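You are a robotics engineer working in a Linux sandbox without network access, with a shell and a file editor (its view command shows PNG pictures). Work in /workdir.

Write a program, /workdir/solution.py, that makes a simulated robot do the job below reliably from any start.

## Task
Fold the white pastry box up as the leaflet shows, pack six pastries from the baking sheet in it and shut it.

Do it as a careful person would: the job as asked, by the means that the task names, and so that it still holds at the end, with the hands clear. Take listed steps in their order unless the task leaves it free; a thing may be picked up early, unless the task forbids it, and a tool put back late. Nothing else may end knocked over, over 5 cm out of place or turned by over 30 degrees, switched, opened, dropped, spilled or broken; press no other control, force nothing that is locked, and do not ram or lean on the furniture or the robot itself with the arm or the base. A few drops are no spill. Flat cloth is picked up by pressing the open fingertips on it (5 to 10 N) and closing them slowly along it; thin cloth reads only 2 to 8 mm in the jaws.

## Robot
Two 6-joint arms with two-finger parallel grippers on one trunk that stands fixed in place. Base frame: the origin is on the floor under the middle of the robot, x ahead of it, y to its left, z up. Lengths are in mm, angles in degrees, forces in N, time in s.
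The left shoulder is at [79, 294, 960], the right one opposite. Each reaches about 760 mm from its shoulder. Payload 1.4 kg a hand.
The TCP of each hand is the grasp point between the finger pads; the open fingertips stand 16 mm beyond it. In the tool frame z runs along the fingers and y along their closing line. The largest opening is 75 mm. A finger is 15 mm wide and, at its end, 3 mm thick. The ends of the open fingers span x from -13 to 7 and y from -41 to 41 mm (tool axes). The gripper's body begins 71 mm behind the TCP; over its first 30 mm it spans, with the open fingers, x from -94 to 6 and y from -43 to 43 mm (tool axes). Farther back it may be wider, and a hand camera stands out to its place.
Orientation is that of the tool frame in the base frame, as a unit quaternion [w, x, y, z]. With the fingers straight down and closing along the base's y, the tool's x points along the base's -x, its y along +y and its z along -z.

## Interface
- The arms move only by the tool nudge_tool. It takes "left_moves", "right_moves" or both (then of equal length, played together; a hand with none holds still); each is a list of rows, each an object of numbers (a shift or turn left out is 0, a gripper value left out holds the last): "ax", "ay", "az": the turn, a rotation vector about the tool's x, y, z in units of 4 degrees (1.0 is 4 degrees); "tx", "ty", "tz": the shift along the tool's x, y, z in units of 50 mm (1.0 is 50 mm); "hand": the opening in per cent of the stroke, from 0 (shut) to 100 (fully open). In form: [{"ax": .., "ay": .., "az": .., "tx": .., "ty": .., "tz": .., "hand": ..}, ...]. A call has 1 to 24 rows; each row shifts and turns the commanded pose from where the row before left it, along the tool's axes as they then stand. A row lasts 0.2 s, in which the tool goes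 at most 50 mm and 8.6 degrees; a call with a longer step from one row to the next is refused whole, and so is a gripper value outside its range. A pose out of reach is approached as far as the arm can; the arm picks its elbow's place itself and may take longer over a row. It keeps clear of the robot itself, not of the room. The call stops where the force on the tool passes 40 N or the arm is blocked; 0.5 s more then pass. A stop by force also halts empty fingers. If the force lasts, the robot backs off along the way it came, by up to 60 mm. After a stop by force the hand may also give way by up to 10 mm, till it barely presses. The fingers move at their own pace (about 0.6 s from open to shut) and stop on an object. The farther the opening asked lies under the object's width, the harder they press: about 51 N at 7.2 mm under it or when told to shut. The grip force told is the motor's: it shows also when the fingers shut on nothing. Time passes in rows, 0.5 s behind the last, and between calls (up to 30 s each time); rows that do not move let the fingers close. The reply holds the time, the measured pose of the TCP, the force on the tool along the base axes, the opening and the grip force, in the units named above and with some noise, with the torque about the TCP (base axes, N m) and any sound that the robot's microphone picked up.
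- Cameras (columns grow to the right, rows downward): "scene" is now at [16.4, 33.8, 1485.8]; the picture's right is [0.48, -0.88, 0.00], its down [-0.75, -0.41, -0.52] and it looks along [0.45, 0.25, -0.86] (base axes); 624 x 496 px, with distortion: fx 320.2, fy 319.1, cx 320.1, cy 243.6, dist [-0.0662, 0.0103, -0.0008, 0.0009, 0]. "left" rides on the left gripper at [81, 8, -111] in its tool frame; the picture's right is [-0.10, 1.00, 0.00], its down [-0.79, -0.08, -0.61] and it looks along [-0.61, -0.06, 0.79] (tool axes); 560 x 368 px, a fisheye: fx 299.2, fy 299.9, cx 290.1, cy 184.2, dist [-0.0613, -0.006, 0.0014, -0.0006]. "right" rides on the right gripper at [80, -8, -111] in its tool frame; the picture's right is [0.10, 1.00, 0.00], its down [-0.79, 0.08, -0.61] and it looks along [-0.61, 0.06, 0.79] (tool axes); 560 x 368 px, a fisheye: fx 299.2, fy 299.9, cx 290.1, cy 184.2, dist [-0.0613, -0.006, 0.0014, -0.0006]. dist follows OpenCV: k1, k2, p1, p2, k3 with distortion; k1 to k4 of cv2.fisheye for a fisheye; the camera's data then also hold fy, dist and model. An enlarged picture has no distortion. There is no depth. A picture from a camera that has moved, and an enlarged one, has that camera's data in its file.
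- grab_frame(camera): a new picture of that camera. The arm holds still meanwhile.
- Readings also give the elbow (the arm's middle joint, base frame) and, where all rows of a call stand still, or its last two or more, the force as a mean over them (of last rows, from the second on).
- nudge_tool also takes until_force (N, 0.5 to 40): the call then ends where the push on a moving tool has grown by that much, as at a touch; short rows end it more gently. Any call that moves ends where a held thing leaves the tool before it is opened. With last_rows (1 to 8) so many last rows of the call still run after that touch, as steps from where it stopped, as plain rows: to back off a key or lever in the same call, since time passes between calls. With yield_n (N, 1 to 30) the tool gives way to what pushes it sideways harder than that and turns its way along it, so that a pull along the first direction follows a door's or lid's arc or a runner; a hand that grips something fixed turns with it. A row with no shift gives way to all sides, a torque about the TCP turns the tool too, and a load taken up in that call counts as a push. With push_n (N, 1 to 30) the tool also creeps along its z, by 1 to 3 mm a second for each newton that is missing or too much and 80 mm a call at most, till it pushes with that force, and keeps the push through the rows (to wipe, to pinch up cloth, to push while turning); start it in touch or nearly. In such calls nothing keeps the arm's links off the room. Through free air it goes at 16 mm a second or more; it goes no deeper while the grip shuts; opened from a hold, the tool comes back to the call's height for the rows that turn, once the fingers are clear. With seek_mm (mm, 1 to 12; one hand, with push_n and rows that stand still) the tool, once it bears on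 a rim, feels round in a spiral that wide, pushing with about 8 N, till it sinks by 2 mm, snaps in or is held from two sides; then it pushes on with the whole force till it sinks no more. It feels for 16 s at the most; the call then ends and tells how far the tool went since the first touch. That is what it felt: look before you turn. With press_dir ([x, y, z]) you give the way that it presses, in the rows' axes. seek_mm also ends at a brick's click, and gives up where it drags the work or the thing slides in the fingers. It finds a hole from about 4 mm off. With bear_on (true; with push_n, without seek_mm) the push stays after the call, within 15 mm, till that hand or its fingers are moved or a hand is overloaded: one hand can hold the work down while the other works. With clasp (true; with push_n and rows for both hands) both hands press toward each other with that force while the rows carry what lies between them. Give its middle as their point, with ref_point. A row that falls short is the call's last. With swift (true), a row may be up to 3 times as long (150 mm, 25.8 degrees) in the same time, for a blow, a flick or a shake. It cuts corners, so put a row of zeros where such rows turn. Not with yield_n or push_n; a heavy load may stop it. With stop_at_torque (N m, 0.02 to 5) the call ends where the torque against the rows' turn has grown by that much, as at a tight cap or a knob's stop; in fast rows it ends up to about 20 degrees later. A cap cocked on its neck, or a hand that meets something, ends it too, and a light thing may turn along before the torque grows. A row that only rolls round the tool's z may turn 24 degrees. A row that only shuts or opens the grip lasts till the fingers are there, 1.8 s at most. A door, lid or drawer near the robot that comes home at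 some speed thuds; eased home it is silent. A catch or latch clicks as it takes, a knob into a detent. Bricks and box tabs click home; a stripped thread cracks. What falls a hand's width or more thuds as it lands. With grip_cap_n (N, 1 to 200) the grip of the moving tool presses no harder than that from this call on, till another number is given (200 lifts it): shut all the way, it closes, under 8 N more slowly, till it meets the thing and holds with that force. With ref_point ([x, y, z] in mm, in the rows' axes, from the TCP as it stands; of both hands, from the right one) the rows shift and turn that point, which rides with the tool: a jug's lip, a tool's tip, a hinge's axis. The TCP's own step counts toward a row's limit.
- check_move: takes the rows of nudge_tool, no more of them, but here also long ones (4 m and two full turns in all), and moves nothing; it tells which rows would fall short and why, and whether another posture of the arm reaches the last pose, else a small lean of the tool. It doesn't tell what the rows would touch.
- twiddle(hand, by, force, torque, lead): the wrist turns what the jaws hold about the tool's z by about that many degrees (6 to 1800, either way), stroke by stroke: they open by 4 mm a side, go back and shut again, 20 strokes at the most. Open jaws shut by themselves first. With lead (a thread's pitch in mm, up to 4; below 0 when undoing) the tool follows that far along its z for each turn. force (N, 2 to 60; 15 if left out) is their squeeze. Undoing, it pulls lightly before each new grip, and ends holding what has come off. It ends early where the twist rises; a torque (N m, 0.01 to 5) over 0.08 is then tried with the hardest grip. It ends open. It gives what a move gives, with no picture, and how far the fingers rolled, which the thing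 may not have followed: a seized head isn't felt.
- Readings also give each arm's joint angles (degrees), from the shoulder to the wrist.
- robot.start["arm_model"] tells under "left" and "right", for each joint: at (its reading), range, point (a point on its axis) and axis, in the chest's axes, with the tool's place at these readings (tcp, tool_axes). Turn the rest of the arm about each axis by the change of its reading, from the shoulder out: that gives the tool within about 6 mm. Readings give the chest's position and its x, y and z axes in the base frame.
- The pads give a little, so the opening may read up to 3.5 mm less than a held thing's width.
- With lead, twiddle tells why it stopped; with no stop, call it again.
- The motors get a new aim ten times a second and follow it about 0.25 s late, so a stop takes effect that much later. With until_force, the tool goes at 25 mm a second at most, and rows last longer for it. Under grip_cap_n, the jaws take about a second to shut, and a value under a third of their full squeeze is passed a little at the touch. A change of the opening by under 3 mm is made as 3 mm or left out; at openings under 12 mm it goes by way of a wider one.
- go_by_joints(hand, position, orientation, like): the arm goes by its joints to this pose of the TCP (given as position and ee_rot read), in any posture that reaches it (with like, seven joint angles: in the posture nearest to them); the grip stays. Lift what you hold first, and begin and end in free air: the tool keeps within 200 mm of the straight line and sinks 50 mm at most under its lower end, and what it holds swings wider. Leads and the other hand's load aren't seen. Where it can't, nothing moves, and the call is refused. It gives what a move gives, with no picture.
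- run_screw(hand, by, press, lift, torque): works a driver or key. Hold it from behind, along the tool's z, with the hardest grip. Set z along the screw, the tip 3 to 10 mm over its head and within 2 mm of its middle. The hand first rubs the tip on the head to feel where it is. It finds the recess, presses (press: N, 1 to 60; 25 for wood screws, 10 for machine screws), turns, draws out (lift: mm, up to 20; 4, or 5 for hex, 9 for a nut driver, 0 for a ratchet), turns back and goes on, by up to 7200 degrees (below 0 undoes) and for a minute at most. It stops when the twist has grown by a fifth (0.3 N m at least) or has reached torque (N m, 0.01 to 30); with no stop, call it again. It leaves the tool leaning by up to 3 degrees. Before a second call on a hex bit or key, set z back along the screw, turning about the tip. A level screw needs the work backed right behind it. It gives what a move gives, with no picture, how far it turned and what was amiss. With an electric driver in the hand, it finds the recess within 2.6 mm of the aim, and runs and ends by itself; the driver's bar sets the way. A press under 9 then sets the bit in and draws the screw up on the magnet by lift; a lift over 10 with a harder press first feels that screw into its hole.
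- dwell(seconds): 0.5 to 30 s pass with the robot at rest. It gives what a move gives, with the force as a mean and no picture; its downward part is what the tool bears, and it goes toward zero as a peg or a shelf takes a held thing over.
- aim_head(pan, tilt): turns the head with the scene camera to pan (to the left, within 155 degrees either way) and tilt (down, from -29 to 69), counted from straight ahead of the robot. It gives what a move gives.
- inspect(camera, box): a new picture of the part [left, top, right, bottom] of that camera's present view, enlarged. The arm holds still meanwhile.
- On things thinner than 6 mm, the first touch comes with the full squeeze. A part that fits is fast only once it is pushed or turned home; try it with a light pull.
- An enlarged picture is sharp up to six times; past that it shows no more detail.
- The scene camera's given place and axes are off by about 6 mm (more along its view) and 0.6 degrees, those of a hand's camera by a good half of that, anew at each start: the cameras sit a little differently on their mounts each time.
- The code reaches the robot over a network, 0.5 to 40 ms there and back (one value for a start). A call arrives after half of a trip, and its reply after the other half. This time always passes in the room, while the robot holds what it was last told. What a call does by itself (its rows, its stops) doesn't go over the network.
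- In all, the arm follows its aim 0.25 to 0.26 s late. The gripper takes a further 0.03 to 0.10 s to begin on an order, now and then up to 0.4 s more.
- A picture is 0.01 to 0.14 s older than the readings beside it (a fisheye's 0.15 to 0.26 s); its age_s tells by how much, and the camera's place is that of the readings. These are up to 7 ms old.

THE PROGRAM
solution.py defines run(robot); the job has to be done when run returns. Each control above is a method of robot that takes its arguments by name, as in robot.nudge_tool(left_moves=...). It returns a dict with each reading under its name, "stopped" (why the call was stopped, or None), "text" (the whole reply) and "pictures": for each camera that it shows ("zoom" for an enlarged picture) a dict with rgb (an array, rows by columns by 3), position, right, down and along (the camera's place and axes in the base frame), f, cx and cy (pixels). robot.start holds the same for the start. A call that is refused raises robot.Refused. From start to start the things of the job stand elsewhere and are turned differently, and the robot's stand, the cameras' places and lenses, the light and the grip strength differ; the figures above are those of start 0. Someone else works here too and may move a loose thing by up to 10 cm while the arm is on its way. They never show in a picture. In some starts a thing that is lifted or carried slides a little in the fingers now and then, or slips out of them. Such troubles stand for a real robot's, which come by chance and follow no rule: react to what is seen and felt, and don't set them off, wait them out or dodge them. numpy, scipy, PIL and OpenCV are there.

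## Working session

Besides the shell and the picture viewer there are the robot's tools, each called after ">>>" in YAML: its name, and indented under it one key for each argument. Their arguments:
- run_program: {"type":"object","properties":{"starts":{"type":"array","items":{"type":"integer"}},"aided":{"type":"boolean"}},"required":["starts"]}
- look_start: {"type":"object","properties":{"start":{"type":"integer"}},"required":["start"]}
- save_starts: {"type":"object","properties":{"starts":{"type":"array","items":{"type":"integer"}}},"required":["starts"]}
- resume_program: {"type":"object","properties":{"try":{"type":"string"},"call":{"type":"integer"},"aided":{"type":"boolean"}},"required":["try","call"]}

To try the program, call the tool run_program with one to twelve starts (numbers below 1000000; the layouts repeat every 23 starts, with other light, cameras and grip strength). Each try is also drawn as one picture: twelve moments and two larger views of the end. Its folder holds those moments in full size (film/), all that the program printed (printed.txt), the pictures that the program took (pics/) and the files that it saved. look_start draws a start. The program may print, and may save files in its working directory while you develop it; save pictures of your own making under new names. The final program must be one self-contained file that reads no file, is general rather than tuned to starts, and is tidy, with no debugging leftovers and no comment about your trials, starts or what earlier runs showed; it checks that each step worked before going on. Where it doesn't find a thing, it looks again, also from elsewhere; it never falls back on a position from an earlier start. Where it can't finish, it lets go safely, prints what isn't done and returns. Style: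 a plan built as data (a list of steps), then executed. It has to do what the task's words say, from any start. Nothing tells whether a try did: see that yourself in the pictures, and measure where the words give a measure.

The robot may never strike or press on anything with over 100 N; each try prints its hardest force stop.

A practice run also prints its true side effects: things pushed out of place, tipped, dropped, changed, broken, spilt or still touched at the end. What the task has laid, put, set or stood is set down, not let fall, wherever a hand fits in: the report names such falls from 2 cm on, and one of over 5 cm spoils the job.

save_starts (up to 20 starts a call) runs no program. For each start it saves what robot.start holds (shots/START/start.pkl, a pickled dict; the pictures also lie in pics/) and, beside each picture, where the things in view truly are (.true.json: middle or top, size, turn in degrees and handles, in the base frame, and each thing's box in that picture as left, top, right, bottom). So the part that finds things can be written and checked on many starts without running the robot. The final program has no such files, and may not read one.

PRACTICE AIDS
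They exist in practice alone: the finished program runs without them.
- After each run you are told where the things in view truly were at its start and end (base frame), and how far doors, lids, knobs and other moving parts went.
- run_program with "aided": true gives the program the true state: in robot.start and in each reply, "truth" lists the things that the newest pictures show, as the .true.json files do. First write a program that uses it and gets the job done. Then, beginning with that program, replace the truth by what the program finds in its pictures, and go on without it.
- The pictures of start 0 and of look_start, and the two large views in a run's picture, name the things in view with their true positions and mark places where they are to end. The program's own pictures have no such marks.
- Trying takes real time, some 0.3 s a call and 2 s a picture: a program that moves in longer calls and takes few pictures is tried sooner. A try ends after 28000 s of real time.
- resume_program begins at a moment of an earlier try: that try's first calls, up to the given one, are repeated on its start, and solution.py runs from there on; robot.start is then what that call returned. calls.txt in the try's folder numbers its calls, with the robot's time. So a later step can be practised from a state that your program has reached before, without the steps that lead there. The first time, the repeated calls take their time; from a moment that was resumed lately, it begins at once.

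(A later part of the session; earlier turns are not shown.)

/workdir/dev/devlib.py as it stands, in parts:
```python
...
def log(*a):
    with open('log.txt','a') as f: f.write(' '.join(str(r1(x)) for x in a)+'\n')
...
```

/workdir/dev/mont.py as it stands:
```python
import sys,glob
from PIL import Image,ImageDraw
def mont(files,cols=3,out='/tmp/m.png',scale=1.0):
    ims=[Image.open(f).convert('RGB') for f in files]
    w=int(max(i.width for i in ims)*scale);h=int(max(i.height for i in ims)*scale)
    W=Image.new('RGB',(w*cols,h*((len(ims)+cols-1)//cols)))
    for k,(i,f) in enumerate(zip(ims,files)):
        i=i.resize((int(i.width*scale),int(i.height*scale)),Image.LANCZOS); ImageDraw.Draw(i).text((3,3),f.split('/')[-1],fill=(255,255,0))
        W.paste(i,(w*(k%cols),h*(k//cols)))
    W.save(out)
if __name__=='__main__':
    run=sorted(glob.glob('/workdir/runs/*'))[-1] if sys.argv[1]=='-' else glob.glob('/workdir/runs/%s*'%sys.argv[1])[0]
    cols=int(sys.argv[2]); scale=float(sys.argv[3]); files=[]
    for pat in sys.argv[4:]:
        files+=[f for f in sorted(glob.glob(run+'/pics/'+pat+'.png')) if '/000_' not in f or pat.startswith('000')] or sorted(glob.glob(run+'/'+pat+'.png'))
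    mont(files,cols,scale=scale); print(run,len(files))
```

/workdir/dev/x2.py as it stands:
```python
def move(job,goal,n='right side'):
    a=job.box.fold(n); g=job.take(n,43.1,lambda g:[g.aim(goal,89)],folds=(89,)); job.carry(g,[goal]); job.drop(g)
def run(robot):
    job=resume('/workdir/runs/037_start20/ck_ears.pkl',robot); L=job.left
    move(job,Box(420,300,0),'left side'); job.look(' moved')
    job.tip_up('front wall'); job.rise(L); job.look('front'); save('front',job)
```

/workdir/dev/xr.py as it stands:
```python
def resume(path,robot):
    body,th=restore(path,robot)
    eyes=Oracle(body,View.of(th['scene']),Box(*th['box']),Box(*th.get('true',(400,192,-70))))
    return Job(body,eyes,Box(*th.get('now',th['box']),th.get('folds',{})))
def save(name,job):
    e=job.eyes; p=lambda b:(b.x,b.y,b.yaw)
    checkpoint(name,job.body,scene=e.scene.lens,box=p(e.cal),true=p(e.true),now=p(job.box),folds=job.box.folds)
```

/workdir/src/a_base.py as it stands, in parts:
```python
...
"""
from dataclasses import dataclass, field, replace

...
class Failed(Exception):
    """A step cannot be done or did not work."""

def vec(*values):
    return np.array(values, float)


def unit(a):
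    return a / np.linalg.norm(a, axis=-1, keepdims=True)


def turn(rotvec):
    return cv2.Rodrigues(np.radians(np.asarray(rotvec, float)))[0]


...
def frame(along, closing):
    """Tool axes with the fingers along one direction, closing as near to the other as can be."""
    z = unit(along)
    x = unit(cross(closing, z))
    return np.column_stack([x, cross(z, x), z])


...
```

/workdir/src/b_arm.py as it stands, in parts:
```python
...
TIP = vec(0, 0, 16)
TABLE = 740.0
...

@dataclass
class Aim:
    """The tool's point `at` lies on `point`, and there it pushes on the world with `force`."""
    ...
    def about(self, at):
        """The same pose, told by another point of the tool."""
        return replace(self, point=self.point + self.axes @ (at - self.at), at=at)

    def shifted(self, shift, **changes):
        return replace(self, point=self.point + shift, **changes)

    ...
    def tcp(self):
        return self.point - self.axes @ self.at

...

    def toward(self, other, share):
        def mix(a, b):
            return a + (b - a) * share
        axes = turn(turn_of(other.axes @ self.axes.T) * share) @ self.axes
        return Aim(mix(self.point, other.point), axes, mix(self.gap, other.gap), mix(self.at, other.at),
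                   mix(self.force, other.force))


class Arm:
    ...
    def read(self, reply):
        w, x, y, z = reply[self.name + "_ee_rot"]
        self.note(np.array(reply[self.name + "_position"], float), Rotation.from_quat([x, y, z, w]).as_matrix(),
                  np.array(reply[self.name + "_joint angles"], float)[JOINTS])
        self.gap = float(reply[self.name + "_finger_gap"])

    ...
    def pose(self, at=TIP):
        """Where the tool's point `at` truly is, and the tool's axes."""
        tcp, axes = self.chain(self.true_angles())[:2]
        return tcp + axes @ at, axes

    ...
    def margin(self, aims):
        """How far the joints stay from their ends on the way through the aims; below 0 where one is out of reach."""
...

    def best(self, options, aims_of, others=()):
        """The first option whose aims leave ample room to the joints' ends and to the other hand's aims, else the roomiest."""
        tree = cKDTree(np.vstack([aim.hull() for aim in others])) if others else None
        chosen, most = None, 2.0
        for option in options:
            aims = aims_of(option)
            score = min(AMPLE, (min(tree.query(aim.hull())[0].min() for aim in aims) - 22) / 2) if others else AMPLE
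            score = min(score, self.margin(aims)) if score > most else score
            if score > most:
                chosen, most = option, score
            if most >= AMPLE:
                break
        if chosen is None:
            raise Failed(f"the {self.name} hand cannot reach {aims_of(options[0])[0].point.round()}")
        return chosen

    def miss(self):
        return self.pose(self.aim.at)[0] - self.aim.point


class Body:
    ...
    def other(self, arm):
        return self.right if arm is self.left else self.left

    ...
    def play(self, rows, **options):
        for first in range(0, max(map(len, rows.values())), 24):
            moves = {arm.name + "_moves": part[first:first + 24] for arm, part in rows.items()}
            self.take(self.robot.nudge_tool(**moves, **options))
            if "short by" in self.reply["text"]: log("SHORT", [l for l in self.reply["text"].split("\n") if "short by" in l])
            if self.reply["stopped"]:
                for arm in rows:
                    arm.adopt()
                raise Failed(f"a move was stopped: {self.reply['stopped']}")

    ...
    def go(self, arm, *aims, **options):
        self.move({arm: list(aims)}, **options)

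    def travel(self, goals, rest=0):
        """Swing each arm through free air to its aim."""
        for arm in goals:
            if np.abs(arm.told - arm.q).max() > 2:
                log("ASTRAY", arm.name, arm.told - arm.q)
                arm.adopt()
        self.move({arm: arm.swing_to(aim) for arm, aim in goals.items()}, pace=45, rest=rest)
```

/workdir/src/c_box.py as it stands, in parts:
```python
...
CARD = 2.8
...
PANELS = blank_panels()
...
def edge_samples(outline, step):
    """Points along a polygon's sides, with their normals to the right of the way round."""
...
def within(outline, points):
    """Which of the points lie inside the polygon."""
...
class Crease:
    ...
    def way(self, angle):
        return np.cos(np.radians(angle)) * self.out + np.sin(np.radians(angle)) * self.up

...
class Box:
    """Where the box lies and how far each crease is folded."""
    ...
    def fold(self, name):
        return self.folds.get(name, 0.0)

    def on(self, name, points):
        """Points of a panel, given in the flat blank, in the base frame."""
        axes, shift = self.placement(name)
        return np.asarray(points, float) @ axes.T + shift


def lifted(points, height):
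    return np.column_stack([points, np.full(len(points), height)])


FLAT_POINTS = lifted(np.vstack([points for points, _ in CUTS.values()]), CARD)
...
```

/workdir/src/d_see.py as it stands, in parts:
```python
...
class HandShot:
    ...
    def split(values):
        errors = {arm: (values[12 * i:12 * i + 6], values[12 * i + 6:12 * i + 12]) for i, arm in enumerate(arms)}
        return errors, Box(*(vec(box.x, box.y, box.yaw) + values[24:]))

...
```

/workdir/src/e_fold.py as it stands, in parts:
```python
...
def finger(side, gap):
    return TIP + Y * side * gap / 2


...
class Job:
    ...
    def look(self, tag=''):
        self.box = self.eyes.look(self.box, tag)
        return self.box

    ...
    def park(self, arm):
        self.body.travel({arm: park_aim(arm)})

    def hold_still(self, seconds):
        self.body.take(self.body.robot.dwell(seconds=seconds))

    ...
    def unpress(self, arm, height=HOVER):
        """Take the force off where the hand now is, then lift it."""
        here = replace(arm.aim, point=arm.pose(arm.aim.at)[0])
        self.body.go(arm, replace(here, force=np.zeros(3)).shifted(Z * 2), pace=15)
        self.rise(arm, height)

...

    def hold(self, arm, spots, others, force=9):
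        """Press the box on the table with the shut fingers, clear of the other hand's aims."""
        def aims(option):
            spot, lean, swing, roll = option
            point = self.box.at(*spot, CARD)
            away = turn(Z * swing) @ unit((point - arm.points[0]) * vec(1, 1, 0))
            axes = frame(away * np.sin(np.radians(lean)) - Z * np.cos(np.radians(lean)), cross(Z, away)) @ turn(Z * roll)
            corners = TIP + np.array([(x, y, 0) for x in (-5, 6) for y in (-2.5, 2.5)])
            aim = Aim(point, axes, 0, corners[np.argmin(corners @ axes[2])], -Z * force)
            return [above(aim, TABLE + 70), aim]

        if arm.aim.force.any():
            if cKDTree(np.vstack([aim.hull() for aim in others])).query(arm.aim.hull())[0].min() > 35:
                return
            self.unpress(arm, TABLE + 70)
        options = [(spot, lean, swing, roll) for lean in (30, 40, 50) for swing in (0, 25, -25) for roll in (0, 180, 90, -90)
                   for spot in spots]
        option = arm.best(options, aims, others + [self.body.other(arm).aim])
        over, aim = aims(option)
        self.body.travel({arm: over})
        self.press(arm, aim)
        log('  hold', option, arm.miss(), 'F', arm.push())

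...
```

```bash
cd /workdir; python3 - <<'E'
import re
p='src/b_arm.py'; s=open(p).read()
s=s.replace('''    def toward(self, other, share):
        def mix(a, b):''','''    def clearance(self, points, spare=0.0):
        """About how far the points are from the hand; the last `spare` mm of the fingers do not count."""
        x, y, z = ((points - self.tcp()) @ self.axes).T
        y, half = np.abs(y), (self.gap or 0) / 2
        wide, thick = np.interp(-z, [-16, 12, 58], [5, 28, 88]), np.interp(-z, [-16, 12, 55], [2.5, 6, 25])
        parts = [(x - 6, (-wide - x) * 0.7, half - y, y - half - thick, z - 16 + spare, -71 - z),
                 (x - 8, -94 - x, y - 45, z + 66, -140 - z),
                 (x - 106, 70 - x, y - 25, z + 102, -140 - z),
                 (x - 70, -x, y - 12, z + 130, -160 - z),
                 (np.hypot(x + 44, y) - 45, z + 135, -290 - z)]
        return min(np.max(part, axis=0).min() for part in parts)

    def toward(self, other, share):
        def mix(a, b):''')
s=s.replace('''    def best(self, options, aims_of, others=()):''','''    def best(self, options, aims_of, others=(), things=None):''')
s=s.replace('''            score = min(score, self.margin(aims)) if score > most else score
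''','''            if things is not None and score > most:
                score = min(score, 1.5 * min(aim.clearance(things) for aim in aims))
            score = min(score, self.margin(aims)) if score > most else score
''')
open(p,'w').write(s)
p='src/c_box.py'; s=open(p).read()
s=s.replace('''@dataclass
class Crease:''','''def face_points(name, step=7.0):
    outline = PANELS[name].outline
    grid = np.stack(np.meshgrid(*map(np.arange, outline.min(0) + 1, outline.max(0), (step, step))), -1).reshape(-1, 2)
    points = np.vstack([grid[within(outline, grid)], edge_samples(outline, step)[0]])
    return np.column_stack([points, np.full(len(points), CARD / 2)])


FACES = {name: face_points(name) for name in PANELS}


@dataclass
class Crease:''')
s=s.replace('''        return np.asarray(points, float) @ axes.T + shift
''','''        return np.asarray(points, float) @ axes.T + shift

    def cloud(self, *left_out):
        """Points all over the panels that stand off the table."""
        points = np.vstack([self.on(name, FACES[name]) for name in PANELS if name not in left_out])
        return points[points[:, 2] > TABLE + 12]
''')
open(p,'w').write(s)
p='src/e_fold.py'; s=open(p).read()
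s=s.replace('''for lean in (30, 40, 50) for swing in (0, 25, -25) for roll in (0, 180, 90, -90)
                   for spot in spots]
        option = arm.best(options, aims, others + [self.body.other(arm).aim])''','''for lean in leans for swing in (0, 25, -25, 70, -70)
                   for roll in (0, 180, 90, -90) for spot in spots]
        option = arm.best(options, aims, others + [self.body.other(arm).aim], self.box.cloud())''').replace("def hold(self, arm, spots, others, force=9):","def hold(self, arm, spots, others, force=9, leans=(30, 40, 50)):")
s+='''
    def roll_over(self):
        """Push the inner wall over with one fingertip, then squeeze it against the front wall."""
        arm, box, rest = self.right, self.box, self.box.fold("front wall")
        crease = box.crease("front wall")
        stages = [(rest, 0, 15, 0), (70, 7, 15, 2), (85, 14, 15, 3.5), (91, 22, 17, 4), (92, 30, 20, 5), (92, 38, 23, 6), (92, 45, 25, 7),
                  (92, 52, 25, 8), (92, 60, 21, 9), (91, 70, 15, 10), (90, 80, 8, 11), (90, 90, 0, 12)]

        def aim(option, front, top, tilt, force):
            u, side, lean = option
            folded = box.folded({"front wall": front, "wall top": top, "inner wall": top})
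            point, push = folded.on("inner wall", (u, -156.6, 0)), crease.way(front + 2 * top + 90) * force
            axes = turn(-crease.axis * tilt) @ turn(box.axes[:, 1] * lean) @ frame(-Z, -side * crease.out)
            gap = 62
            if top > 50:
                gap, push = (CARD / 2 + (crease.origin - point) @ crease.out) / np.cos(np.radians(tilt)), push * Z
            return Aim(point, axes, gap, finger(side, gap) + X * (6 if axes[2, 0] < 0 else -5), push)

        def aims(option):
            path = [aim(option, *stage) for stage in stages]
            near = path[0].shifted(crease.out * 22)
            return [near.shifted(Z * 50), near] + path

        options = [(u, side, lean) for lean in (-20, -30, -40) for u in (0, -25, -55) for side in (1, -1)]
        option = arm.best(options, lambda option: aims(option)[::2] + aims(option)[-1:],
                          things=box.cloud("front wall", "wall top", "inner wall", "left front ear", "right front ear"))
        log('  roll', option)
        path = aims(option)
        self.hold(self.left, [(u, 35) for u in (0, 30, -30)], path, 18, (12, 20))
        self.body.travel({arm: path[0]})
        self.body.go(arm, *path[1:3], pace=15, grip_cap_n=25)
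        gain = 1.0
        for stage, aim in zip(stages[1:], path[3:]):
            self.body.go(arm, replace(aim, force=aim.force * gain), pace=8)
            log('  ', stage, 'gain', gain, 'miss', arm.miss() @ box.axes, 'F', arm.push() @ box.axes, 'gap', arm.gap, aim.gap)
            self.look(' roll')
            if stage[1] < 50:
                gain = np.clip(0.5 * gain + 0.5 * (arm.push() @ unit(aim.force)) / np.linalg.norm(aim.force), 0.5, 2)
        self.body.go(arm, replace(arm.aim, gap=0), rest=3, grip_cap_n=200)
        log(self.body.reply['text'][-300:], arm.gap)
        self.look(' squeezed')
        self.body.go(arm, *[replace(arm.aim.about(TIP), gap=30)] * 3)
        self.body.go(arm, arm.aim.shifted(-arm.aim.axes[:, 2] * 60))
'''
open(p,'w').write(s)
E
cat > dev/x3.py <<'E'
def run(robot):
    job=resume('/workdir/runs/038_start20/ck_front.pkl',robot); L=job.left; R=job.right
    move(job,Box(420,250,15),'left side'); job.look('moved'); save('moved',job)
    job.roll_over(); job.unpress(L); job.look('rolled'); save('rolled',job)
E
sed -i '/^def run/,$d' dev/x2.py; cat dev/x2.py >> dev/xr.py; dev/mk xr.py x3.py && python3 dev/fake.py 20; cat /tmp/dry/log.txt | cut -c1-200
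```

```text
built
dry ok 29 calls 126 rows 40 s; cpu 0.5
  take (Grasp(name='left side', length=43.1, side=1, along=0, slant=0, depth=14.0), 89)
  pinch 2.5 [ 1.2  1.7 -0.2] [ 0.2 -0.5  0.3]
look moved
CHECKPOINT moved call 226
  roll (-25, 1, -30)
  hold ((0, 35), 20, -70, -90) [-5.5  3.2 -7.8] F [-0.   0.2  2. ]
   (70, 7, 15, 2) gain 1.0 miss [-0.6  2.3 -1.8] F [-0.2 -0.2  0.8] gap 62.0 62
look  roll
   (85, 14, 15, 3.5) gain 0.5 miss [-1.1  1.8 -2.5] F [-0.2 -0.2  0.8] gap 62.0 62
look  roll
   (91, 22, 17, 4) gain 0.5 miss [ 0.   5.1 -0.7] F [-0.4 -1.   0.8] gap 62.0 62
look  roll
   (92, 30, 20, 5) gain 0.5 miss [-2.  -2.3 -8.2] F [-0.5 -1.   1.1] gap 62.0 62
look  roll
   (92, 38, 23, 6) gain 0.5 miss [-2.4 -3.  -8.8] F [-0.5 -1.   1. ] gap 62.0 62
look  roll
   (92, 45, 25, 7) gain 0.5 miss [-2.7 -3.7 -9.4] F [-0.4 -1.   0.8] gap 62.0 62
look  roll
   (92, 52, 25, 8) gain 0.5 miss [-2.2 -0.2 -5.3] F [-0.3 -0.4  1. ] gap 41.6 41.6
look  roll
   (92, 60, 21, 9) gain 0.5 miss [-2.5 -0.8 -5.5] F [-0.2 -0.1  0.8] gap 37.7 37.7
look  roll
   (91, 70, 15, 10) gain 0.5 miss [-2.4 -0.7 -4.7] F [-0.1  0.1  0.6] gap 29.7 29.7
look  roll
   (90, 80, 8, 11) gain 0.5 miss [-2.1 -0.4 -3.6] F [0.  0.2 0.3] gap 20.0 20.0
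look  roll
   (90, 90, 0, 12) gain 0.5 miss [-1.7 -0.2 -2.4] F [0.1 0.3 0.1] gap 9.7 9.7
look  roll
 2.5
look  squeezed
look rolled
CHECKPOINT rolled call 247
```

>>> resume_program:
  try: "038_start20"
  call: 219
  aided: true

```text
start 20: the program crashed; ended at 434 s after 31 calls; force stops 0; side effects: bake box is still touched; bake box front is still touched; bake box inner is still touched; picture: runs/039_start20/film.png
truly, at the start (base frame, mm): white pastry box middle [400.0, 192.0, 741.0], turned -70.0 degrees; pastry middle [473.0, -276.0, 753.0], turned -50.0 degrees; white pastry box inside top [402.0, 192.0, 743.0], turned -70.0 degrees; pastry middle [435.0, -173.0, 753.0], turned -81.0 degrees; pastry middle [539.0, -135.0, 753.0], turned -74.0 degrees; pastry middle [468.0, -102.0, 753.0], turned 19.0 degrees; pastry middle [402.0, -243.0, 753.0], turned 92.0 degrees; pastry middle [506.0, -205.0, 753.0], turned 41.0 degrees; white pastry box inner wall middle [261.0, 142.0, 741.0], turned to -0.0 degrees (shut 90.0, open 0.0); white pastry box wall top middle [284.0, 150.0, 741.0], turned to -0.0 degrees (shut 90.0, open 0.0); white pastry box front wall middle [307.0, 159.0, 741.0], turned to -0.0 degrees (shut 90.0, open 0.0); white pastry box right front ear middle [347.0, 42.0, 741.0], turned to 0.0 degrees (shut 90.0, open 0.0); white pastry box right side middle [441.0, 76.0, 741.0], turned to 0.0 degrees (shut 90.0, open 0.0); white pastry box left front ear middle [264.0, 274.0, 741.0], turned to -0.0 degrees (shut 90.0, open 0.0); white pastry box left side middle [359.0, 308.0, 741.0], turned to 0.0 degrees (shut 90.0, open 0.0); white pastry box back wall middle [493.0, 225.0, 741.0], turned to -0.0 degrees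 (shut 90.0, open 0.0)
truly, at the end (base frame, mm): white pastry box middle [415.0, 258.0, 742.0], turned 16.0 degrees; pastry middle [473.0, -276.0, 753.0], turned -50.0 degrees; white pastry box inside top [414.0, 260.0, 743.0], turned 16.0 degrees; pastry middle [435.0, -173.0, 753.0], turned -81.0 degrees; white pastry box wall top middle [435.0, 188.0, 785.0], turned to 97.2 degrees (shut 90.0, open 0.0); white pastry box inner wall middle [430.0, 205.0, 770.0], turned to 36.6 degrees (shut 90.0, open 0.0); white pastry box front wall middle [436.0, 184.0, 764.0], turned to 89.5 degrees (shut 90.0, open 0.0); white pastry box left front ear middle [364.0, 168.0, 764.0], turned to 90.8 degrees (shut 90.0, open 0.0); white pastry box back wall middle [388.0, 352.0, 742.0], turned to 0.2 degrees (shut 90.0, open 0.0); white pastry box left back ear middle [320.0, 308.0, 763.0], turned to 88.8 degrees (shut 90.0, open 0.0); white pastry box right back ear middle [468.0, 350.0, 763.0], turned to 88.8 degrees (shut 90.0, open 0.0); white pastry box left side middle [317.0, 230.0, 764.0], turned to 90.2 degrees (shut 90.0, open 0.0); white pastry box right front ear middle [507.0, 209.0, 764.0], turned to 90.9 degrees (shut 90.0, open 0.0); white pastry box right side middle [512.0, 286.0, 764.0], turned to 90.2 degrees (shut 90.0, open 0.0); white pastry box lid middle [362.0, 442.0, 742.0], turned to 0.1 degrees (shut 90.0, open 0.0); white pastry box left lid wing middle [252.0, 413.0, 742.0], turned to 0.1 degrees (shut 90.0, open 0.0)
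truly, parts that move: white pastry box inner wall turns from 90 (shut) to 0 (open) degrees: -0 at the start, -0 to 36.6 on the way, 36.6 at the end; white pastry box wall top turns from 90 (shut) to 0 (open) degrees: -0 at the start, -0 to 97.2 on the way, 97.2 at the end; white pastry box front wall turns from 90 (shut) to 0 (open) degrees: -0 at the start, -0.1 to 93.9 on the way, 89.5 at the end; white pastry box right front ear turns from 90 (shut) to 0 (open) degrees: 0 at the start, 0 to 91.2 on the way, 90.9 at the end; white pastry box right side turns from 90 (shut) to 0 (open) degrees: 0 at the start, 0 to 90.2 on the way, 90.2 at the end; white pastry box left front ear turns from 90 (shut) to 0 (open) degrees: -0 at the start, -0 to 117.9 on the way, 90.8 at the end; white pastry box left side turns from 90 (shut) to 0 (open) degrees: 0 at the start, 0 to 91 on the way, 90.2 at the end; white pastry box back wall turns from 90 (shut) to 0 (open) degrees: -0 at the start, -0.8 to 0.2 on the way, 0.2 at the end
Traceback (most recent call last):
  File "solution.py", line 1116, in run
    job.roll_over(); job.unpress(L); job.look('rolled'); save('rolled',job)
    ~~~~~~~~~~~~~^^
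  File "solution.py", line 1025, in roll_over
    self.body.go(arm, replace(aim, force=aim.force * gain), pace=8)
    ~~~~~~~~~~~~^^^^^^^^^^^^^^^^^^^^^^^^^^^^^^^^^^^^^^^^^^^^^^^^^^^
  File "solution.py", line 384, in go
    self.move({arm: list(aims)}, **options)
    ~~~~~~~~~^^^^^^^^^^^^^^^^^^^^^^^^^^^^^^
  File "solution.py", line 381, in move
    self.play({arm: part + [{"hand": part[-1]["hand"]}] * rest for arm, part in rows.items()}, **options)
    ~~~~~~~~~^^^^^^^^^^^^^^^^^^^^^^^^^^^^^^^^^^^^^^^^^^^^^^^^^^^^^^^^^^^^^^^^^^^^^^^^^^^^^^^^^^^^^^^^^^^^
  File "solution.py", line 361, in play
    raise Failed(f"a move was stopped: {self.reply['stopped']}")
<run_path>.Failed: a move was stopped: stopped in row 2 (right hand): the held thing left the tool; the commanded pose is now the measured one
```

```bash
cd /workdir; cut -c1-200 runs/039_start20/log.txt; cd dev; python3 mont.py - 4 0.5 '*_zoom'
```

```text
  take (Grasp(name='left side', length=43.1, side=1, along=0, slant=0, depth=14.0), 89)
  pinch 2.5 [-1.5  0.4 -0.7] [ 0.1 -0.3  0.1]
[228 408s] moved: [420.  249.6  14.9] tilt 0 fw=50 rfe=83 rs?=82 lfe=84 ls=82 lbe=89 rbe?=89
CHECKPOINT moved call 228
  roll (-25, 1, -30)
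  hold ((0, 35), 20, -70, -90) [-1.5 -0.2  0.6] F [ -0.8   0.6 -18.4]
   (70, 7, 15, 2) gain 1.0 miss [2.5 6.4 9.8] F [-0.1  2.4 -0.5] gap 61.9 62
[235 424s]  roll: [420.  249.6  14.9] tilt 0 iw=2 wt=3 fw=82 rfe?=83 rs?=82 lfe=88 ls=81 lbe=89 rbe=89
   (85, 14, 15, 3.5) gain 1.1 miss [2.2 3.6 7.4] F [-0.3  3.8 -2. ] gap 61.8 62
[237 425s]  roll: [420.  249.6  14.9] tilt 0 iw=8 wt=10 fw=92 rfe?=83 rs?=82 lfe=105 ls=81 lbe=89 rbe=89
   (91, 22, 17, 4) gain 1.1 miss [2.5 1.1 8.4] F [ 0.5  4.5 -4.6] gap 61.8 62
[239 427s]  roll: [420.  249.6  14.9] tilt 0 iw=13 wt=23 fw=94 rfe?=83 rs?=82 lfe=118 ls=80 lbe=89 rbe=89
   (92, 30, 20, 5) gain 1.4 miss [2.4 5.  5.1] F [-1.4  1.9 -5.4] gap 61.9 62
[241 428s]  roll: [420.  249.6  14.9] tilt 0 iw=13 wt=44 fw=94 rfe?=83 rs?=82 lfe=115 ls=80 lbe=89 rbe=89
   (92, 38, 23, 6) gain 1.3 miss [2.3 4.6 5.3] F [-1.1  0.3 -6.8] gap 62.1 62
[243 429s]  roll: [420.  249.6  14.9] tilt 0 iw=15 wt=56 fw=93 rfe?=83 rs?=82 lfe=108 ls=80 lbe=89 rbe=89
   (92, 45, 25, 7) gain 1.2 miss [4.1 2.  8.5] F [-0.5  0.  -8.8] gap 62.3 62
[245 430s]  roll: [420.  249.6  14.9] tilt 0 iw=15 wt=64 fw=92 rfe?=83 rs?=82 lfe=109 ls=83 lbe=89 rbe=89
   (92, 52, 25, 8) gain 1.2 miss [1.8 1.  5.9] F [  0.2   0.9 -10.1] gap 47.7 41.6
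[247 431s]  roll: [420.  249.6  14.9] tilt 0 iw=18 wt=78 fw=91 rfe?=83 rs?=82 lfe=108 ls=88 lbe=89 rbe=89
   (92, 60, 21, 9) gain 1.2 miss [1.1 1.8 7.4] F [ -0.1   0.3 -10.3] gap 38.2 37.7
[249 432s]  roll: [420.  249.6  14.9] tilt 0 iw=20 wt=90 fw=91 rfe?=83 rs?=82 lfe=98 ls=91 lbe=89 rbe=89
/workdir/runs/039_start20 11
```

View /tmp/m.png

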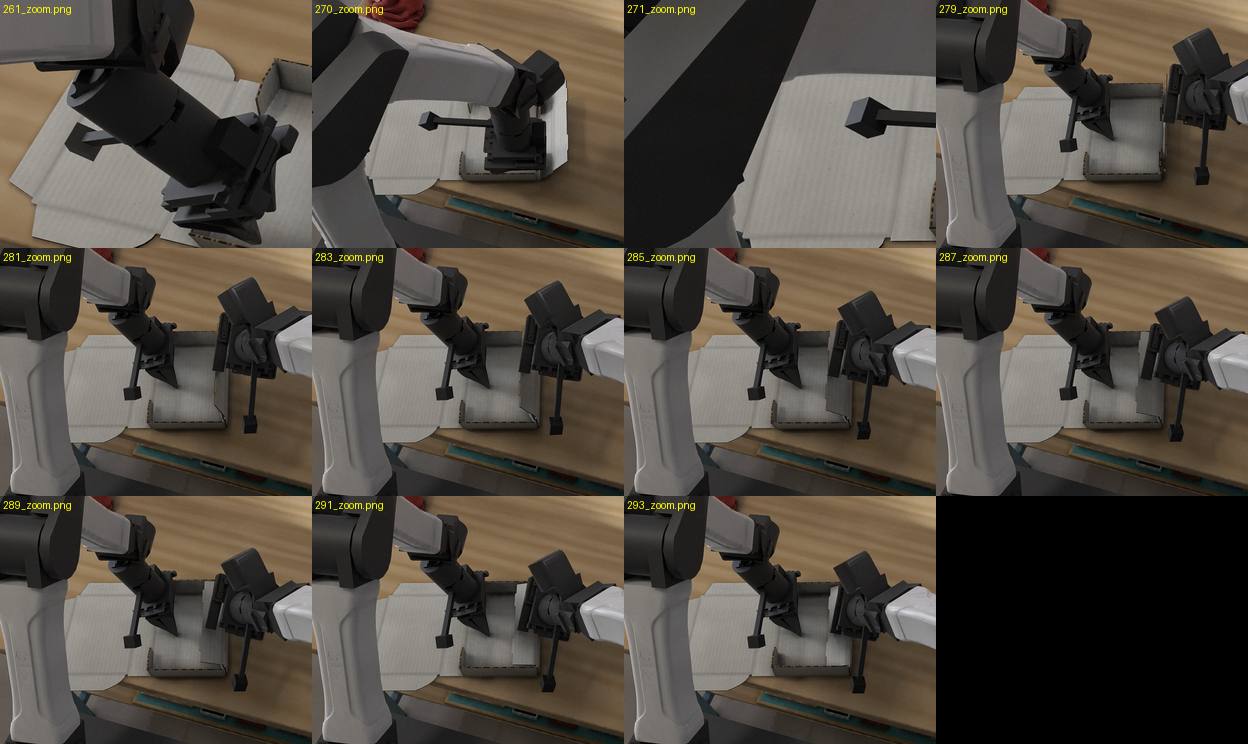

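```bash
cd /workdir; python3 - <<'E'
p='src/e_fold.py'; s=open(p).read()
a=s.index("    def roll_over"); s=s[:a]+'''    def roll_over(self):
        """Push the inner wall over with one fingertip, then squeeze it against the front wall."""
        arm, box, rest = self.right, self.box, self.box.fold("front wall")
        crease = box.crease("front wall")
        stages = [(rest, 0, 0, 15, 0), (75, 3, 2, 15, 1.5), (88, 10, 8, 15, 3.5), (89, 25, 13, 17, 5), (90, 44, 13, 20, 6), (90, 62, 15, 23, 7.5),
                  (90, 78, 18, 25, 9.5), (90, 90, 22, 23, 10), (90, 94, 42, 16, 10), (90, 92, 66, 8, 7), (90, 90, 90, 0, 3)]

        def aim(option, front, top, inner, tilt, force):
            u, side, lean = option
            folded = box.folded({"front wall": front, "wall top": top, "inner wall": inner})
            point, way = folded.on("inner wall", (u, -156.6, 0)), crease.way(front + top + inner + 90)
            axes = turn(-crease.axis * tilt) @ turn(box.axes[:, 1] * lean) @ frame(-Z, -side * crease.out)
            gap = 62 if top < 70 else (CARD / 2 + (crease.origin - point) @ crease.out) / np.cos(np.radians(tilt))
            return Aim(point, axes, gap, finger(side, gap) + X * (6 if axes[2, 0] < 0 else -5), force * (way if top < 70 else -Z))

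        def aims(option):
            path = [aim(option, *stage) for stage in stages]
            near = path[0].shifted(crease.out * 22)
            return [near.shifted(Z * 50), near] + path

        options = [(u, side, lean) for lean in (-20, -30, -40) for u in (0, -25, -55) for side in (1, -1)]
        option = arm.best(options, lambda option: aims(option)[::2],
                          things=box.cloud("front wall", "wall top", "inner wall", "left front ear", "right front ear"))
        log('  roll', option)
        path = aims(option)
        self.hold(self.left, [(u, 35) for u in (0, 30, -30)], path, 18, (12, 20))
        self.body.travel({arm: path[0]})
        self.body.go(arm, *path[1:3], pace=15, grip_cap_n=25)
        gain = 1.0
        for stage, aim in zip(stages[1:], path[3:]):
            self.body.insist(arm, replace(aim, force=aim.force * gain), pace=8)
            log('  ', stage, 'gain', gain, 'miss', arm.miss() @ box.axes, 'F', arm.push() @ box.axes, 'gap', arm.gap, aim.gap)
            self.look(' roll')
            if aim.gap == 62:
                gain = np.clip(0.5 * gain + 0.5 * (arm.push() @ unit(aim.force)) / np.linalg.norm(aim.force), 0.6, 1.8)
        self.body.insist(arm, replace(arm.aim, gap=0), rest=3, grip_cap_n=200)
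        log(self.body.reply['text'][-300:], arm.gap)
        self.look(' squeezed')
        self.body.go(arm, *[replace(arm.aim.about(TIP * vec(1, 0, 1)), gap=30, force=np.zeros(3))] * 3)
        self.body.go(arm, arm.aim.shifted(-arm.aim.axes[:, 2] * 60))
'''
open(p,'w').write(s)
p='src/a_base.py'; s=open(p).read()
s=s.replace('''def vec(*values):''','''class Slipped(Failed):
    """What the fingers held has left them."""


def vec(*values):''')
open(p,'w').write(s)
p='src/b_arm.py'; s=open(p).read()
s=s.replace('''                raise Failed(f"a move was stopped: {self.reply['stopped']}")''','''                raise (Slipped if "left the tool" in self.reply["stopped"] else Failed)(f"a move was {self.reply['stopped']}")''')
s=s.replace('''            if "short by" in''','''            if "ound" in self.reply["text"] or "heard" in self.reply["text"]: log("SOUND", [l for l in self.reply["text"].split("\\n") if "ound" in l or "heard" in l])
            if "short by" in''')
s=s.replace('''    def travel(self''','''    def insist(self, arm, aim, **options):
        """Go to the aim although what is between the fingers gives way."""
        for _ in range(3):
            with suppress(Slipped):
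                return self.go(arm, aim, **options)
            log("  insist")
        raise Failed("the card keeps slipping in the fingers")

    def travel(self''')
open(p,'w').write(s)
p='src/a_base.py'; s=open(p).read()
s=s.replace("from dataclasses","from contextlib import suppress\nfrom dataclasses")
open(p,'w').write(s)
E
cat > dev/x3.py <<'E'
def run(robot):
    job=resume('/workdir/runs/039_start20/ck_moved.pkl',robot); L=job.left; R=job.right
    job.roll_over(); job.unpress(L); job.park(L); job.park(R); job.hold_still(5); job.look('rolled'); save('rolled',job)
E
dev/mk xr.py x3.py && python3 dev/fake.py 20; grep -v look /tmp/dry/log.txt | cut -c1-200 | tail -8
```

```text
built
dry ok 23 calls 136 rows 39 s; cpu 0.6
   (90, 62, 15, 23, 7.5) gain 0.6 miss [-2.9 -3.3 -9.6] F [-0.5 -1.   1. ] gap 62.0 62
   (90, 78, 18, 25, 9.5) gain 0.6 miss [-1.6  2.7 -3.9] F [-0.4 -1.2  0.9] gap 42.1 42.1
   (90, 90, 22, 23, 10) gain 0.6 miss [-3.2 -1.4 -7. ] F [-0.2 -0.2  0.9] gap 39.8 39.8
   (90, 94, 42, 16, 10) gain 0.6 miss [-3.4 -1.6 -6.4] F [-0.1  0.1  0.6] gap 31.3 31.3
   (90, 92, 66, 8, 7) gain 0.6 miss [-2.8 -1.1 -4.8] F [-0.   0.2  0.3] gap 21.0 21.0
   (90, 90, 90, 0, 3) gain 0.6 miss [-2.2 -0.6 -3.2] F [0.1 0.3 0.1] gap 9.7 9.7
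 2.5
CHECKPOINT rolled call 251
```

>>> resume_program:
  try: "039_start20"
  call: 228
  aided: true

```text
start 20: the program ran to its end; ended at 455 s after 37 calls; force stops 0; side effects: none; picture: runs/040_start20/film.png
truly, at the start (base frame, mm): white pastry box middle [400.0, 192.0, 741.0], turned -70.0 degrees; pastry middle [473.0, -276.0, 753.0], turned -50.0 degrees; white pastry box inside top [402.0, 192.0, 743.0], turned -70.0 degrees; pastry middle [435.0, -173.0, 753.0], turned -81.0 degrees; pastry middle [539.0, -135.0, 753.0], turned -74.0 degrees; pastry middle [468.0, -102.0, 753.0], turned 19.0 degrees; pastry middle [402.0, -243.0, 753.0], turned 92.0 degrees; pastry middle [506.0, -205.0, 753.0], turned 41.0 degrees; white pastry box inner wall middle [261.0, 142.0, 741.0], turned to -0.0 degrees (shut 90.0, open 0.0); white pastry box wall top middle [284.0, 150.0, 741.0], turned to -0.0 degrees (shut 90.0, open 0.0); white pastry box front wall middle [307.0, 159.0, 741.0], turned to -0.0 degrees (shut 90.0, open 0.0); white pastry box right front ear middle [347.0, 42.0, 741.0], turned to 0.0 degrees (shut 90.0, open 0.0); white pastry box right side middle [441.0, 76.0, 741.0], turned to 0.0 degrees (shut 90.0, open 0.0); white pastry box left front ear middle [264.0, 274.0, 741.0], turned to -0.0 degrees (shut 90.0, open 0.0); white pastry box left side middle [359.0, 308.0, 741.0], turned to 0.0 degrees (shut 90.0, open 0.0); white pastry box back wall middle [493.0, 225.0, 741.0], turned to -0.0 degrees (shut 90.0, open 0.0)
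truly, at the end (base frame, mm): white pastry box middle [414.0, 256.0, 742.0], turned 16.0 degrees; pastry middle [473.0, -276.0, 753.0], turned -50.0 degrees; white pastry box inside top [414.0, 258.0, 743.0], turned 16.0 degrees; pastry middle [435.0, -173.0, 753.0], turned -81.0 degrees; pastry middle [539.0, -135.0, 753.0], turned -74.0 degrees; pastry middle [468.0, -102.0, 753.0], turned 19.0 degrees; pastry middle [402.0, -243.0, 753.0], turned 92.0 degrees; pastry middle [506.0, -205.0, 753.0], turned 41.0 degrees; white pastry box lid flap middle [337.0, 525.0, 742.0], turned to 0.0 degrees (shut 90.0, open 0.0); white pastry box left lid wing middle [252.0, 412.0, 742.0], turned to 0.1 degrees (shut 90.0, open 0.0); white pastry box lid middle [362.0, 440.0, 742.0], turned to -0.0 degrees (shut 90.0, open 0.0); white pastry box left back ear middle [317.0, 305.0, 766.0], turned to 88.8 degrees (shut 90.0, open 0.0); white pastry box right lid wing middle [470.0, 474.0, 742.0], turned to 0.1 degrees (shut 90.0, open 0.0); white pastry box back wall middle [387.0, 351.0, 742.0], turned to 0.0 degrees (shut 90.0, open 0.0); white pastry box right back ear middle [471.0, 349.0, 766.0], turned to 88.8 degrees (shut 90.0, open 0.0); white pastry box left side middle [314.0, 228.0, 763.0], turned to 82.2 degrees (shut 90.0, open 0.0)
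truly, parts that move: white pastry box inner wall turns from 90 (shut) to 0 (open) degrees: -0 at the start, -0 to 109.3 on the way, 61.2 at the end; white pastry box wall top turns from 90 (shut) to 0 (open) degrees: -0 at the start, -0 to 96.2 on the way, 50.3 at the end; white pastry box front wall turns from 90 (shut) to 0 (open) degrees: -0 at the start, -0 to 94.3 on the way, 53.9 at the end; white pastry box right front ear turns from 90 (shut) to 0 (open) degrees: 0 at the start, 0 to 84.3 on the way, 84.3 at the end; white pastry box right side turns from 90 (shut) to 0 (open) degrees: 0 at the start, 0 to 82.3 on the way, 82.3 at the end; white pastry box left front ear turns from 90 (shut) to 0 (open) degrees: -0 at the start, -0 to 120.8 on the way, 84.4 at the end; white pastry box left side turns from 90 (shut) to 0 (open) degrees: 0 at the start, 0 to 90 on the way, 82.2 at the end; white pastry box back wall turns from 90 (shut) to 0 (open) degrees: -0 at the start, -0.2 to -0 on the way, 0 at the end
```

```bash
cd /workdir; cut -c1-300 $(ls -d runs/*|tail -1)/log.txt; cd dev; python3 mont.py - 4 0.5 '*_zoom'
```

```text
  roll (-25, 1, -30)
  hold ((0, 35), 20, -70, -90) [-2.3 -0.1  0.6] F [ -0.8   0.6 -18.6]
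   (75, 3, 2, 15, 1.5) gain 1.0 miss [3.  2.9 8.9] F [ 0.1  2.3 -0.9] gap 61.9 62
[235 424s]  roll: [420.  249.6  14.9] tilt 0 iw=2 wt=3 fw=81 rfe?=83 rs?=82 lfe=88 ls=81 lbe=89 rbe=89
   (88, 10, 8, 15, 3.5) gain 1.2 miss [2.9 4.8 7.4] F [-0.1  4.4 -1.6] gap 61.8 62
[237 426s]  roll: [420.  249.6  14.9] tilt 0 iw=8 wt=10 fw=92 rfe?=83 rs?=82 lfe=106 ls=81 lbe=89 rbe=89
   (89, 25, 13, 17, 5) gain 1.3 miss [2.7 4.2 7.4] F [-0.2  5.6 -4.2] gap 61.8 62
[239 427s]  roll: [420.  249.6  14.9] tilt 0 iw=13 wt=19 fw=94 rfe?=83 rs?=82 lfe=121 ls=80 lbe=89 rbe=89
   (90, 44, 13, 20, 6) gain 1.3 miss [2.5 7.7 3.8] F [-1.9  2.3 -5.1] gap 61.9 62
[241 428s]  roll: [420.  249.6  14.9] tilt 0 iw=13 wt=44 fw=94 rfe?=83 rs?=82 lfe=119 ls=79 lbe=89 rbe=89
   (90, 62, 15, 23, 7.5) gain 1.1 miss [2.7 5.3 7.4] F [-1.   1.  -7.9] gap 62.1 62
[243 429s]  roll: [420.  249.6  14.9] tilt 0 iw=14 wt=57 fw=93 rfe?=83 rs?=82 lfe=110 ls=80 lbe=89 rbe=89
   (90, 78, 18, 25, 9.5) gain 1.1 miss [ 2.9  1.4 12.1] F [  1.    1.7 -12.7] gap 43.5 42.1
[245 430s]  roll: [420.  249.6  14.9] tilt 0 iw=19 wt=64 fw=92 rfe?=83 rs?=82 lfe=112 ls=83 lbe=89 rbe=89
   (90, 90, 22, 23, 10) gain 1.1 miss [ 1.7  3.7 19.8] F [  2.1   2.9 -15.2] gap 40.5 39.8
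[247 432s]  roll: [420.  249.6  14.9] tilt 0 iw=23 wt=65 fw=92 rfe?=83 rs?=82 lfe=111 ls=84 lbe=89 rbe=89
   (90, 94, 42, 16, 10) gain 1.1 miss [ 1.5  5.4 25.6] F [  3.    3.3 -16.9] gap 34.6 31.3
[249 433s]  roll: [420.  249.6  14.9] tilt 0 iw=54 wt=48 fw=91 rfe?=83 rs?=82 lfe=108 ls=86 lbe=89 rbe=89
   (90, 92, 66, 8, 7) gain 1.1 miss [-3.8  2.  -6.9] F [-1.4 -1.6 -5.3] gap 24.1 21.0
[251 434s]  roll: [420.  249.4  15. ] tilt 0 iw=62 wt=96 fw=88 rfe?=83 rs?=82 lfe=90 ls=90 lbe=89 rbe=89
   (90, 90, 90, 0, 3) gain 1.1 miss [-2.9  6.6 -6.5] F [-0.4 -1.6 -1.2] gap 23.6 9.7
[253 435s]  roll: [420.  249.4  15. ] tilt 0 iw=65 wt=94 fw=88 rfe?=83 rs?=82 lfe=90 ls=90 lbe=89 rbe=89
t_joint angles: [57.7, 75.1, 0.0, 34.5, 45.8, 107.8, 34.7]
right_elbow: [207.0, -67.1, 1028.2]
right joints allow a turn about the tool's z of: [80.0, -20.0]
chest position: [-0.2, -0.1, 960.1]
chest axes: [[1.0, 0.0, 0.0003], [0.0, 1.0, 0.0002], [-0.0003, -0.0002, 1.0]]
head pan, tilt: [15.0, 60.0] 8.4
[255 437s]  squeezed: [420.  249.4  15. ] tilt 0 iw=109 wt=71 fw=90 rfe?=83 rs?=82 lfe=90 ls=88 lbe=89 rbe=89
[265 455s] rolled: [419.7 249.2  14.9] tilt 0 iw?=109 wt?=71 fw?=90 rfe?=83 rs?=82 lfe?=90 ls=82 lbe=89 rbe=89
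CHECKPOINT rolled call 265
/workdir/runs/040_start20 15
```

```bash
cd /workdir; python3 - <<'E'
p='src/e_fold.py'; s=open(p).read()
s=s.replace('''(90, 78, 18, 25, 9.5), (90, 90, 22, 23, 10), (90, 94, 42, 16, 10), (90, 92, 66, 8, 7), (90, 90, 90, 0, 3)]''','''(90, 80, 18, 23, 10), (90, 92, 26, 20, 12), (90, 94, 42, 16, 11), (90, 92, 62, 8, 6), (90, 90, 90, 0, 2)]''')
s=s.replace("(u, -156.6, 0)","(u, -153, 0)")
s=s.replace("gap = 62 if top < 70 else (CARD / 2 + (crease.origin - point) @ crease.out) / np.cos(np.radians(tilt))","gap = 62 if top < 85 else (CARD / 2 + (crease.origin - point) @ crease.out) / np.cos(np.radians(tilt)) + 8 * (inner < 30)")
s=s.replace('''        log(self.body.reply['text'][-300:], arm.gap)
        self.look(' squeezed')
''','''        self.look(' squeezed')
        log(arm.gap, arm.miss())
        base = replace(arm.aim.about(TIP), point=arm.pose()[0])
        for cap, push in ((25, 20), (14, 20), (200, 0)):
            self.body.insist(arm, replace(base, force=-Z * push), rest=3, grip_cap_n=cap, pace=12)
            log(cap, push, arm.gap, arm.miss(), arm.push(), self.body.reply['right_gripper_force'])
            self.look(' pushed')
''')
open(p,'w').write(s)
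E
cat > dev/x3.py <<'E'
def run(robot):
    job=resume('/workdir/runs/039_start20/ck_moved.pkl',robot); L=job.left; R=job.right
    job.roll_over(); job.unpress(L); job.park(R); job.hold_still(5); job.look('rolled'); save('rolled',job)
E
dev/mk xr.py x3.py && python3 dev/fake.py 20; grep '!!' /tmp/dry/log.txt
```

```text
built
dry ok 25 calls 145 rows 42 s; cpu 0.6
```

>>> resume_program:
  try: "039_start20"
  call: 228
  aided: true

```text
start 20: the program crashed; ended at 430 s after 16 calls; force stops 0; side effects: bake box inner is still touched; picture: runs/041_start20/film.png
truly, at the start (base frame, mm): white pastry box middle [400.0, 192.0, 741.0], turned -70.0 degrees; pastry middle [473.0, -276.0, 753.0], turned -50.0 degrees; white pastry box inside top [402.0, 192.0, 743.0], turned -70.0 degrees; pastry middle [435.0, -173.0, 753.0], turned -81.0 degrees; pastry middle [539.0, -135.0, 753.0], turned -74.0 degrees; pastry middle [468.0, -102.0, 753.0], turned 19.0 degrees; pastry middle [402.0, -243.0, 753.0], turned 92.0 degrees; pastry middle [506.0, -205.0, 753.0], turned 41.0 degrees; white pastry box inner wall middle [261.0, 142.0, 741.0], turned to -0.0 degrees (shut 90.0, open 0.0); white pastry box wall top middle [284.0, 150.0, 741.0], turned to -0.0 degrees (shut 90.0, open 0.0); white pastry box front wall middle [307.0, 159.0, 741.0], turned to -0.0 degrees (shut 90.0, open 0.0); white pastry box right front ear middle [347.0, 42.0, 741.0], turned to 0.0 degrees (shut 90.0, open 0.0); white pastry box right side middle [441.0, 76.0, 741.0], turned to 0.0 degrees (shut 90.0, open 0.0); white pastry box left front ear middle [264.0, 274.0, 741.0], turned to -0.0 degrees (shut 90.0, open 0.0); white pastry box left side middle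 [359.0, 308.0, 741.0], turned to 0.0 degrees (shut 90.0, open 0.0); white pastry box back wall middle [493.0, 225.0, 741.0], turned to -0.0 degrees (shut 90.0, open 0.0)
truly, at the end (base frame, mm): white pastry box middle [416.0, 264.0, 741.0], turned 16.0 degrees; white pastry box inside top [415.0, 265.0, 743.0], turned 16.0 degrees; white pastry box wall top middle [436.0, 195.0, 786.0], turned to 60.2 degrees (shut 90.0, open 0.0); white pastry box inner wall middle [429.0, 217.0, 794.0], turned to 8.8 degrees (shut 90.0, open 0.0); white pastry box front wall middle [437.0, 191.0, 763.0], turned to 92.2 degrees (shut 90.0, open 0.0); white pastry box left front ear middle [359.0, 178.0, 767.0], turned to 104.4 degrees (shut 90.0, open 0.0); white pastry box back wall middle [389.0, 358.0, 742.0], turned to 0.0 degrees (shut 90.0, open 0.0); white pastry box left back ear middle [318.0, 312.0, 766.0], turned to 88.7 degrees (shut 90.0, open 0.0); white pastry box left side middle [315.0, 235.0, 763.0], turned to 81.7 degrees (shut 90.0, open 0.0); white pastry box right back ear middle [473.0, 357.0, 766.0], turned to 88.8 degrees (shut 90.0, open 0.0); white pastry box right front ear middle [510.0, 221.0, 767.0], turned to 104.4 degrees (shut 90.0, open 0.0); white pastry box right side middle [517.0, 292.0, 763.0], turned to 81.7 degrees (shut 90.0, open 0.0); white pastry box lid middle [363.0, 448.0, 742.0], turned to -0.0 degrees (shut 90.0, open 0.0); white pastry box left lid wing middle [254.0, 419.0, 742.0], turned to 0.1 degrees (shut 90.0, open 0.0); white pastry box right lid wing middle [471.0, 481.0, 742.0], turned to 0.1 degrees (shut 90.0, open 0.0); white pastry box lid flap middle [339.0, 533.0, 742.0], turned to 0.0 degrees (shut 90.0, open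 0.0)
truly, parts that move: white pastry box inner wall turns from 90 (shut) to 0 (open) degrees: -0 at the start, -0 to 12.9 on the way, 8.8 at the end; white pastry box wall top turns from 90 (shut) to 0 (open) degrees: -0 at the start, -0 to 60.2 on the way, 60.2 at the end; white pastry box front wall turns from 90 (shut) to 0 (open) degrees: -0 at the start, -0 to 95 on the way, 92.2 at the end; white pastry box right front ear turns from 90 (shut) to 0 (open) degrees: 0 at the start, 0 to 104.4 on the way, 104.4 at the end; white pastry box right side turns from 90 (shut) to 0 (open) degrees: 0 at the start, 0 to 81.7 on the way, 81.7 at the end; white pastry box left front ear turns from 90 (shut) to 0 (open) degrees: -0 at the start, -0 to 121.7 on the way, 104.4 at the end; white pastry box left side turns from 90 (shut) to 0 (open) degrees: 0 at the start, 0 to 82.2 on the way, 81.7 at the end; white pastry box back wall turns from 90 (shut) to 0 (open) degrees: -0 at the start, -0 to -0 on the way, 0 at the end
Traceback (most recent call last):
  File "solution.py", line 1132, in run
    job.roll_over(); job.unpress(L); job.park(R); job.hold_still(5); job.look('rolled'); save('rolled',job)
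    ~~~~~~~~~~~~~^^
  File "solution.py", line 1037, in roll_over
    self.body.insist(arm, replace(aim, force=aim.force * gain), pace=8)
    ~~~~~~~~~~~~~~~~^^^^^^^^^^^^^^^^^^^^^^^^^^^^^^^^^^^^^^^^^^^^^^^^^^^
  File "solution.py", line 396, in insist
    return self.go(arm, aim, **options)
           ~~~~~~~^^^^^^^^^^^^^^^^^^^^^
  File "solution.py", line 390, in go
    self.move({arm: list(aims)}, **options)
    ~~~~~~~~~^^^^^^^^^^^^^^^^^^^^^^^^^^^^^^
  File "solution.py", line 387, in move
    self.play({arm: part + [{"hand": part[-1]["hand"]}] * rest for arm, part in rows.items()}, **options)
    ~~~~~~~~~^^^^^^^^^^^^^^^^^^^^^^^^^^^^^^^^^^^^^^^^^^^^^^^^^^^^^^^^^^^^^^^^^^^^^^^^^^^^^^^^^^^^^^^^^^^^
  File "solution.py", line 367, in play
    raise (Slipped if "left the tool" in self.reply["stopped"] else Failed)(f"a move was {self.reply['stopped']}")
<run_path>.Failed: a move was stopped in row 3 (right hand): the arm was blocked (hand on something outside); the commanded pose is now the measured one
```

```bash
cd /workdir; cut -c1-300 $(ls -d runs/*|tail -1)/log.txt | sed 's/tilt 0//;s/lbe.*//'
```

```text
  roll (-25, 1, -30)
  hold ((0, 35), 20, -70, -90) [-2.2  0.2  0.6] F [ -0.8   0.5 -18.7]
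   (75, 3, 2, 15, 1.5) gain 1.0 miss [3.6 3.  8.5] F [ 0.1  2.2 -0.8] gap 61.9 62
[235 423s]  roll: [420.  249.6  14.9]  iw=2 wt=3 fw=81 rfe?=83 rs?=82 lfe=88 ls=81 
   (88, 10, 8, 15, 3.5) gain 1.2 miss [2.6 3.9 7.4] F [-0.   4.3 -1.8] gap 61.8 62
[237 425s]  roll: [420.  249.6  14.9]  iw=8 wt=10 fw=92 rfe?=83 rs?=82 lfe=104 ls=81 
   (89, 25, 13, 17, 5) gain 1.2 miss [2.7 3.9 8.2] F [-0.3  5.3 -4.3] gap 61.8 62
[239 426s]  roll: [420.  249.6  14.9]  iw=12 wt=18 fw=95 rfe?=83 rs?=82 lfe=122 ls=79 
   (90, 44, 13, 20, 6) gain 1.3 miss [2.2 7.8 6.2] F [-1.9  2.4 -5.4] gap 61.9 62
[241 427s]  roll: [420.  249.6  14.9]  iw=13 wt=41 fw=95 rfe?=83 rs?=82 lfe=121 ls=78 
   (90, 62, 15, 23, 7.5) gain 1.1 miss [3.1 5.4 7.1] F [-1.2  0.9 -7.7] gap 62.1 62
[243 428s]  roll: [420.  249.6  14.9]  iw=13 wt=57 fw=94 rfe?=83 rs?=82 lfe=112 ls=79 
```

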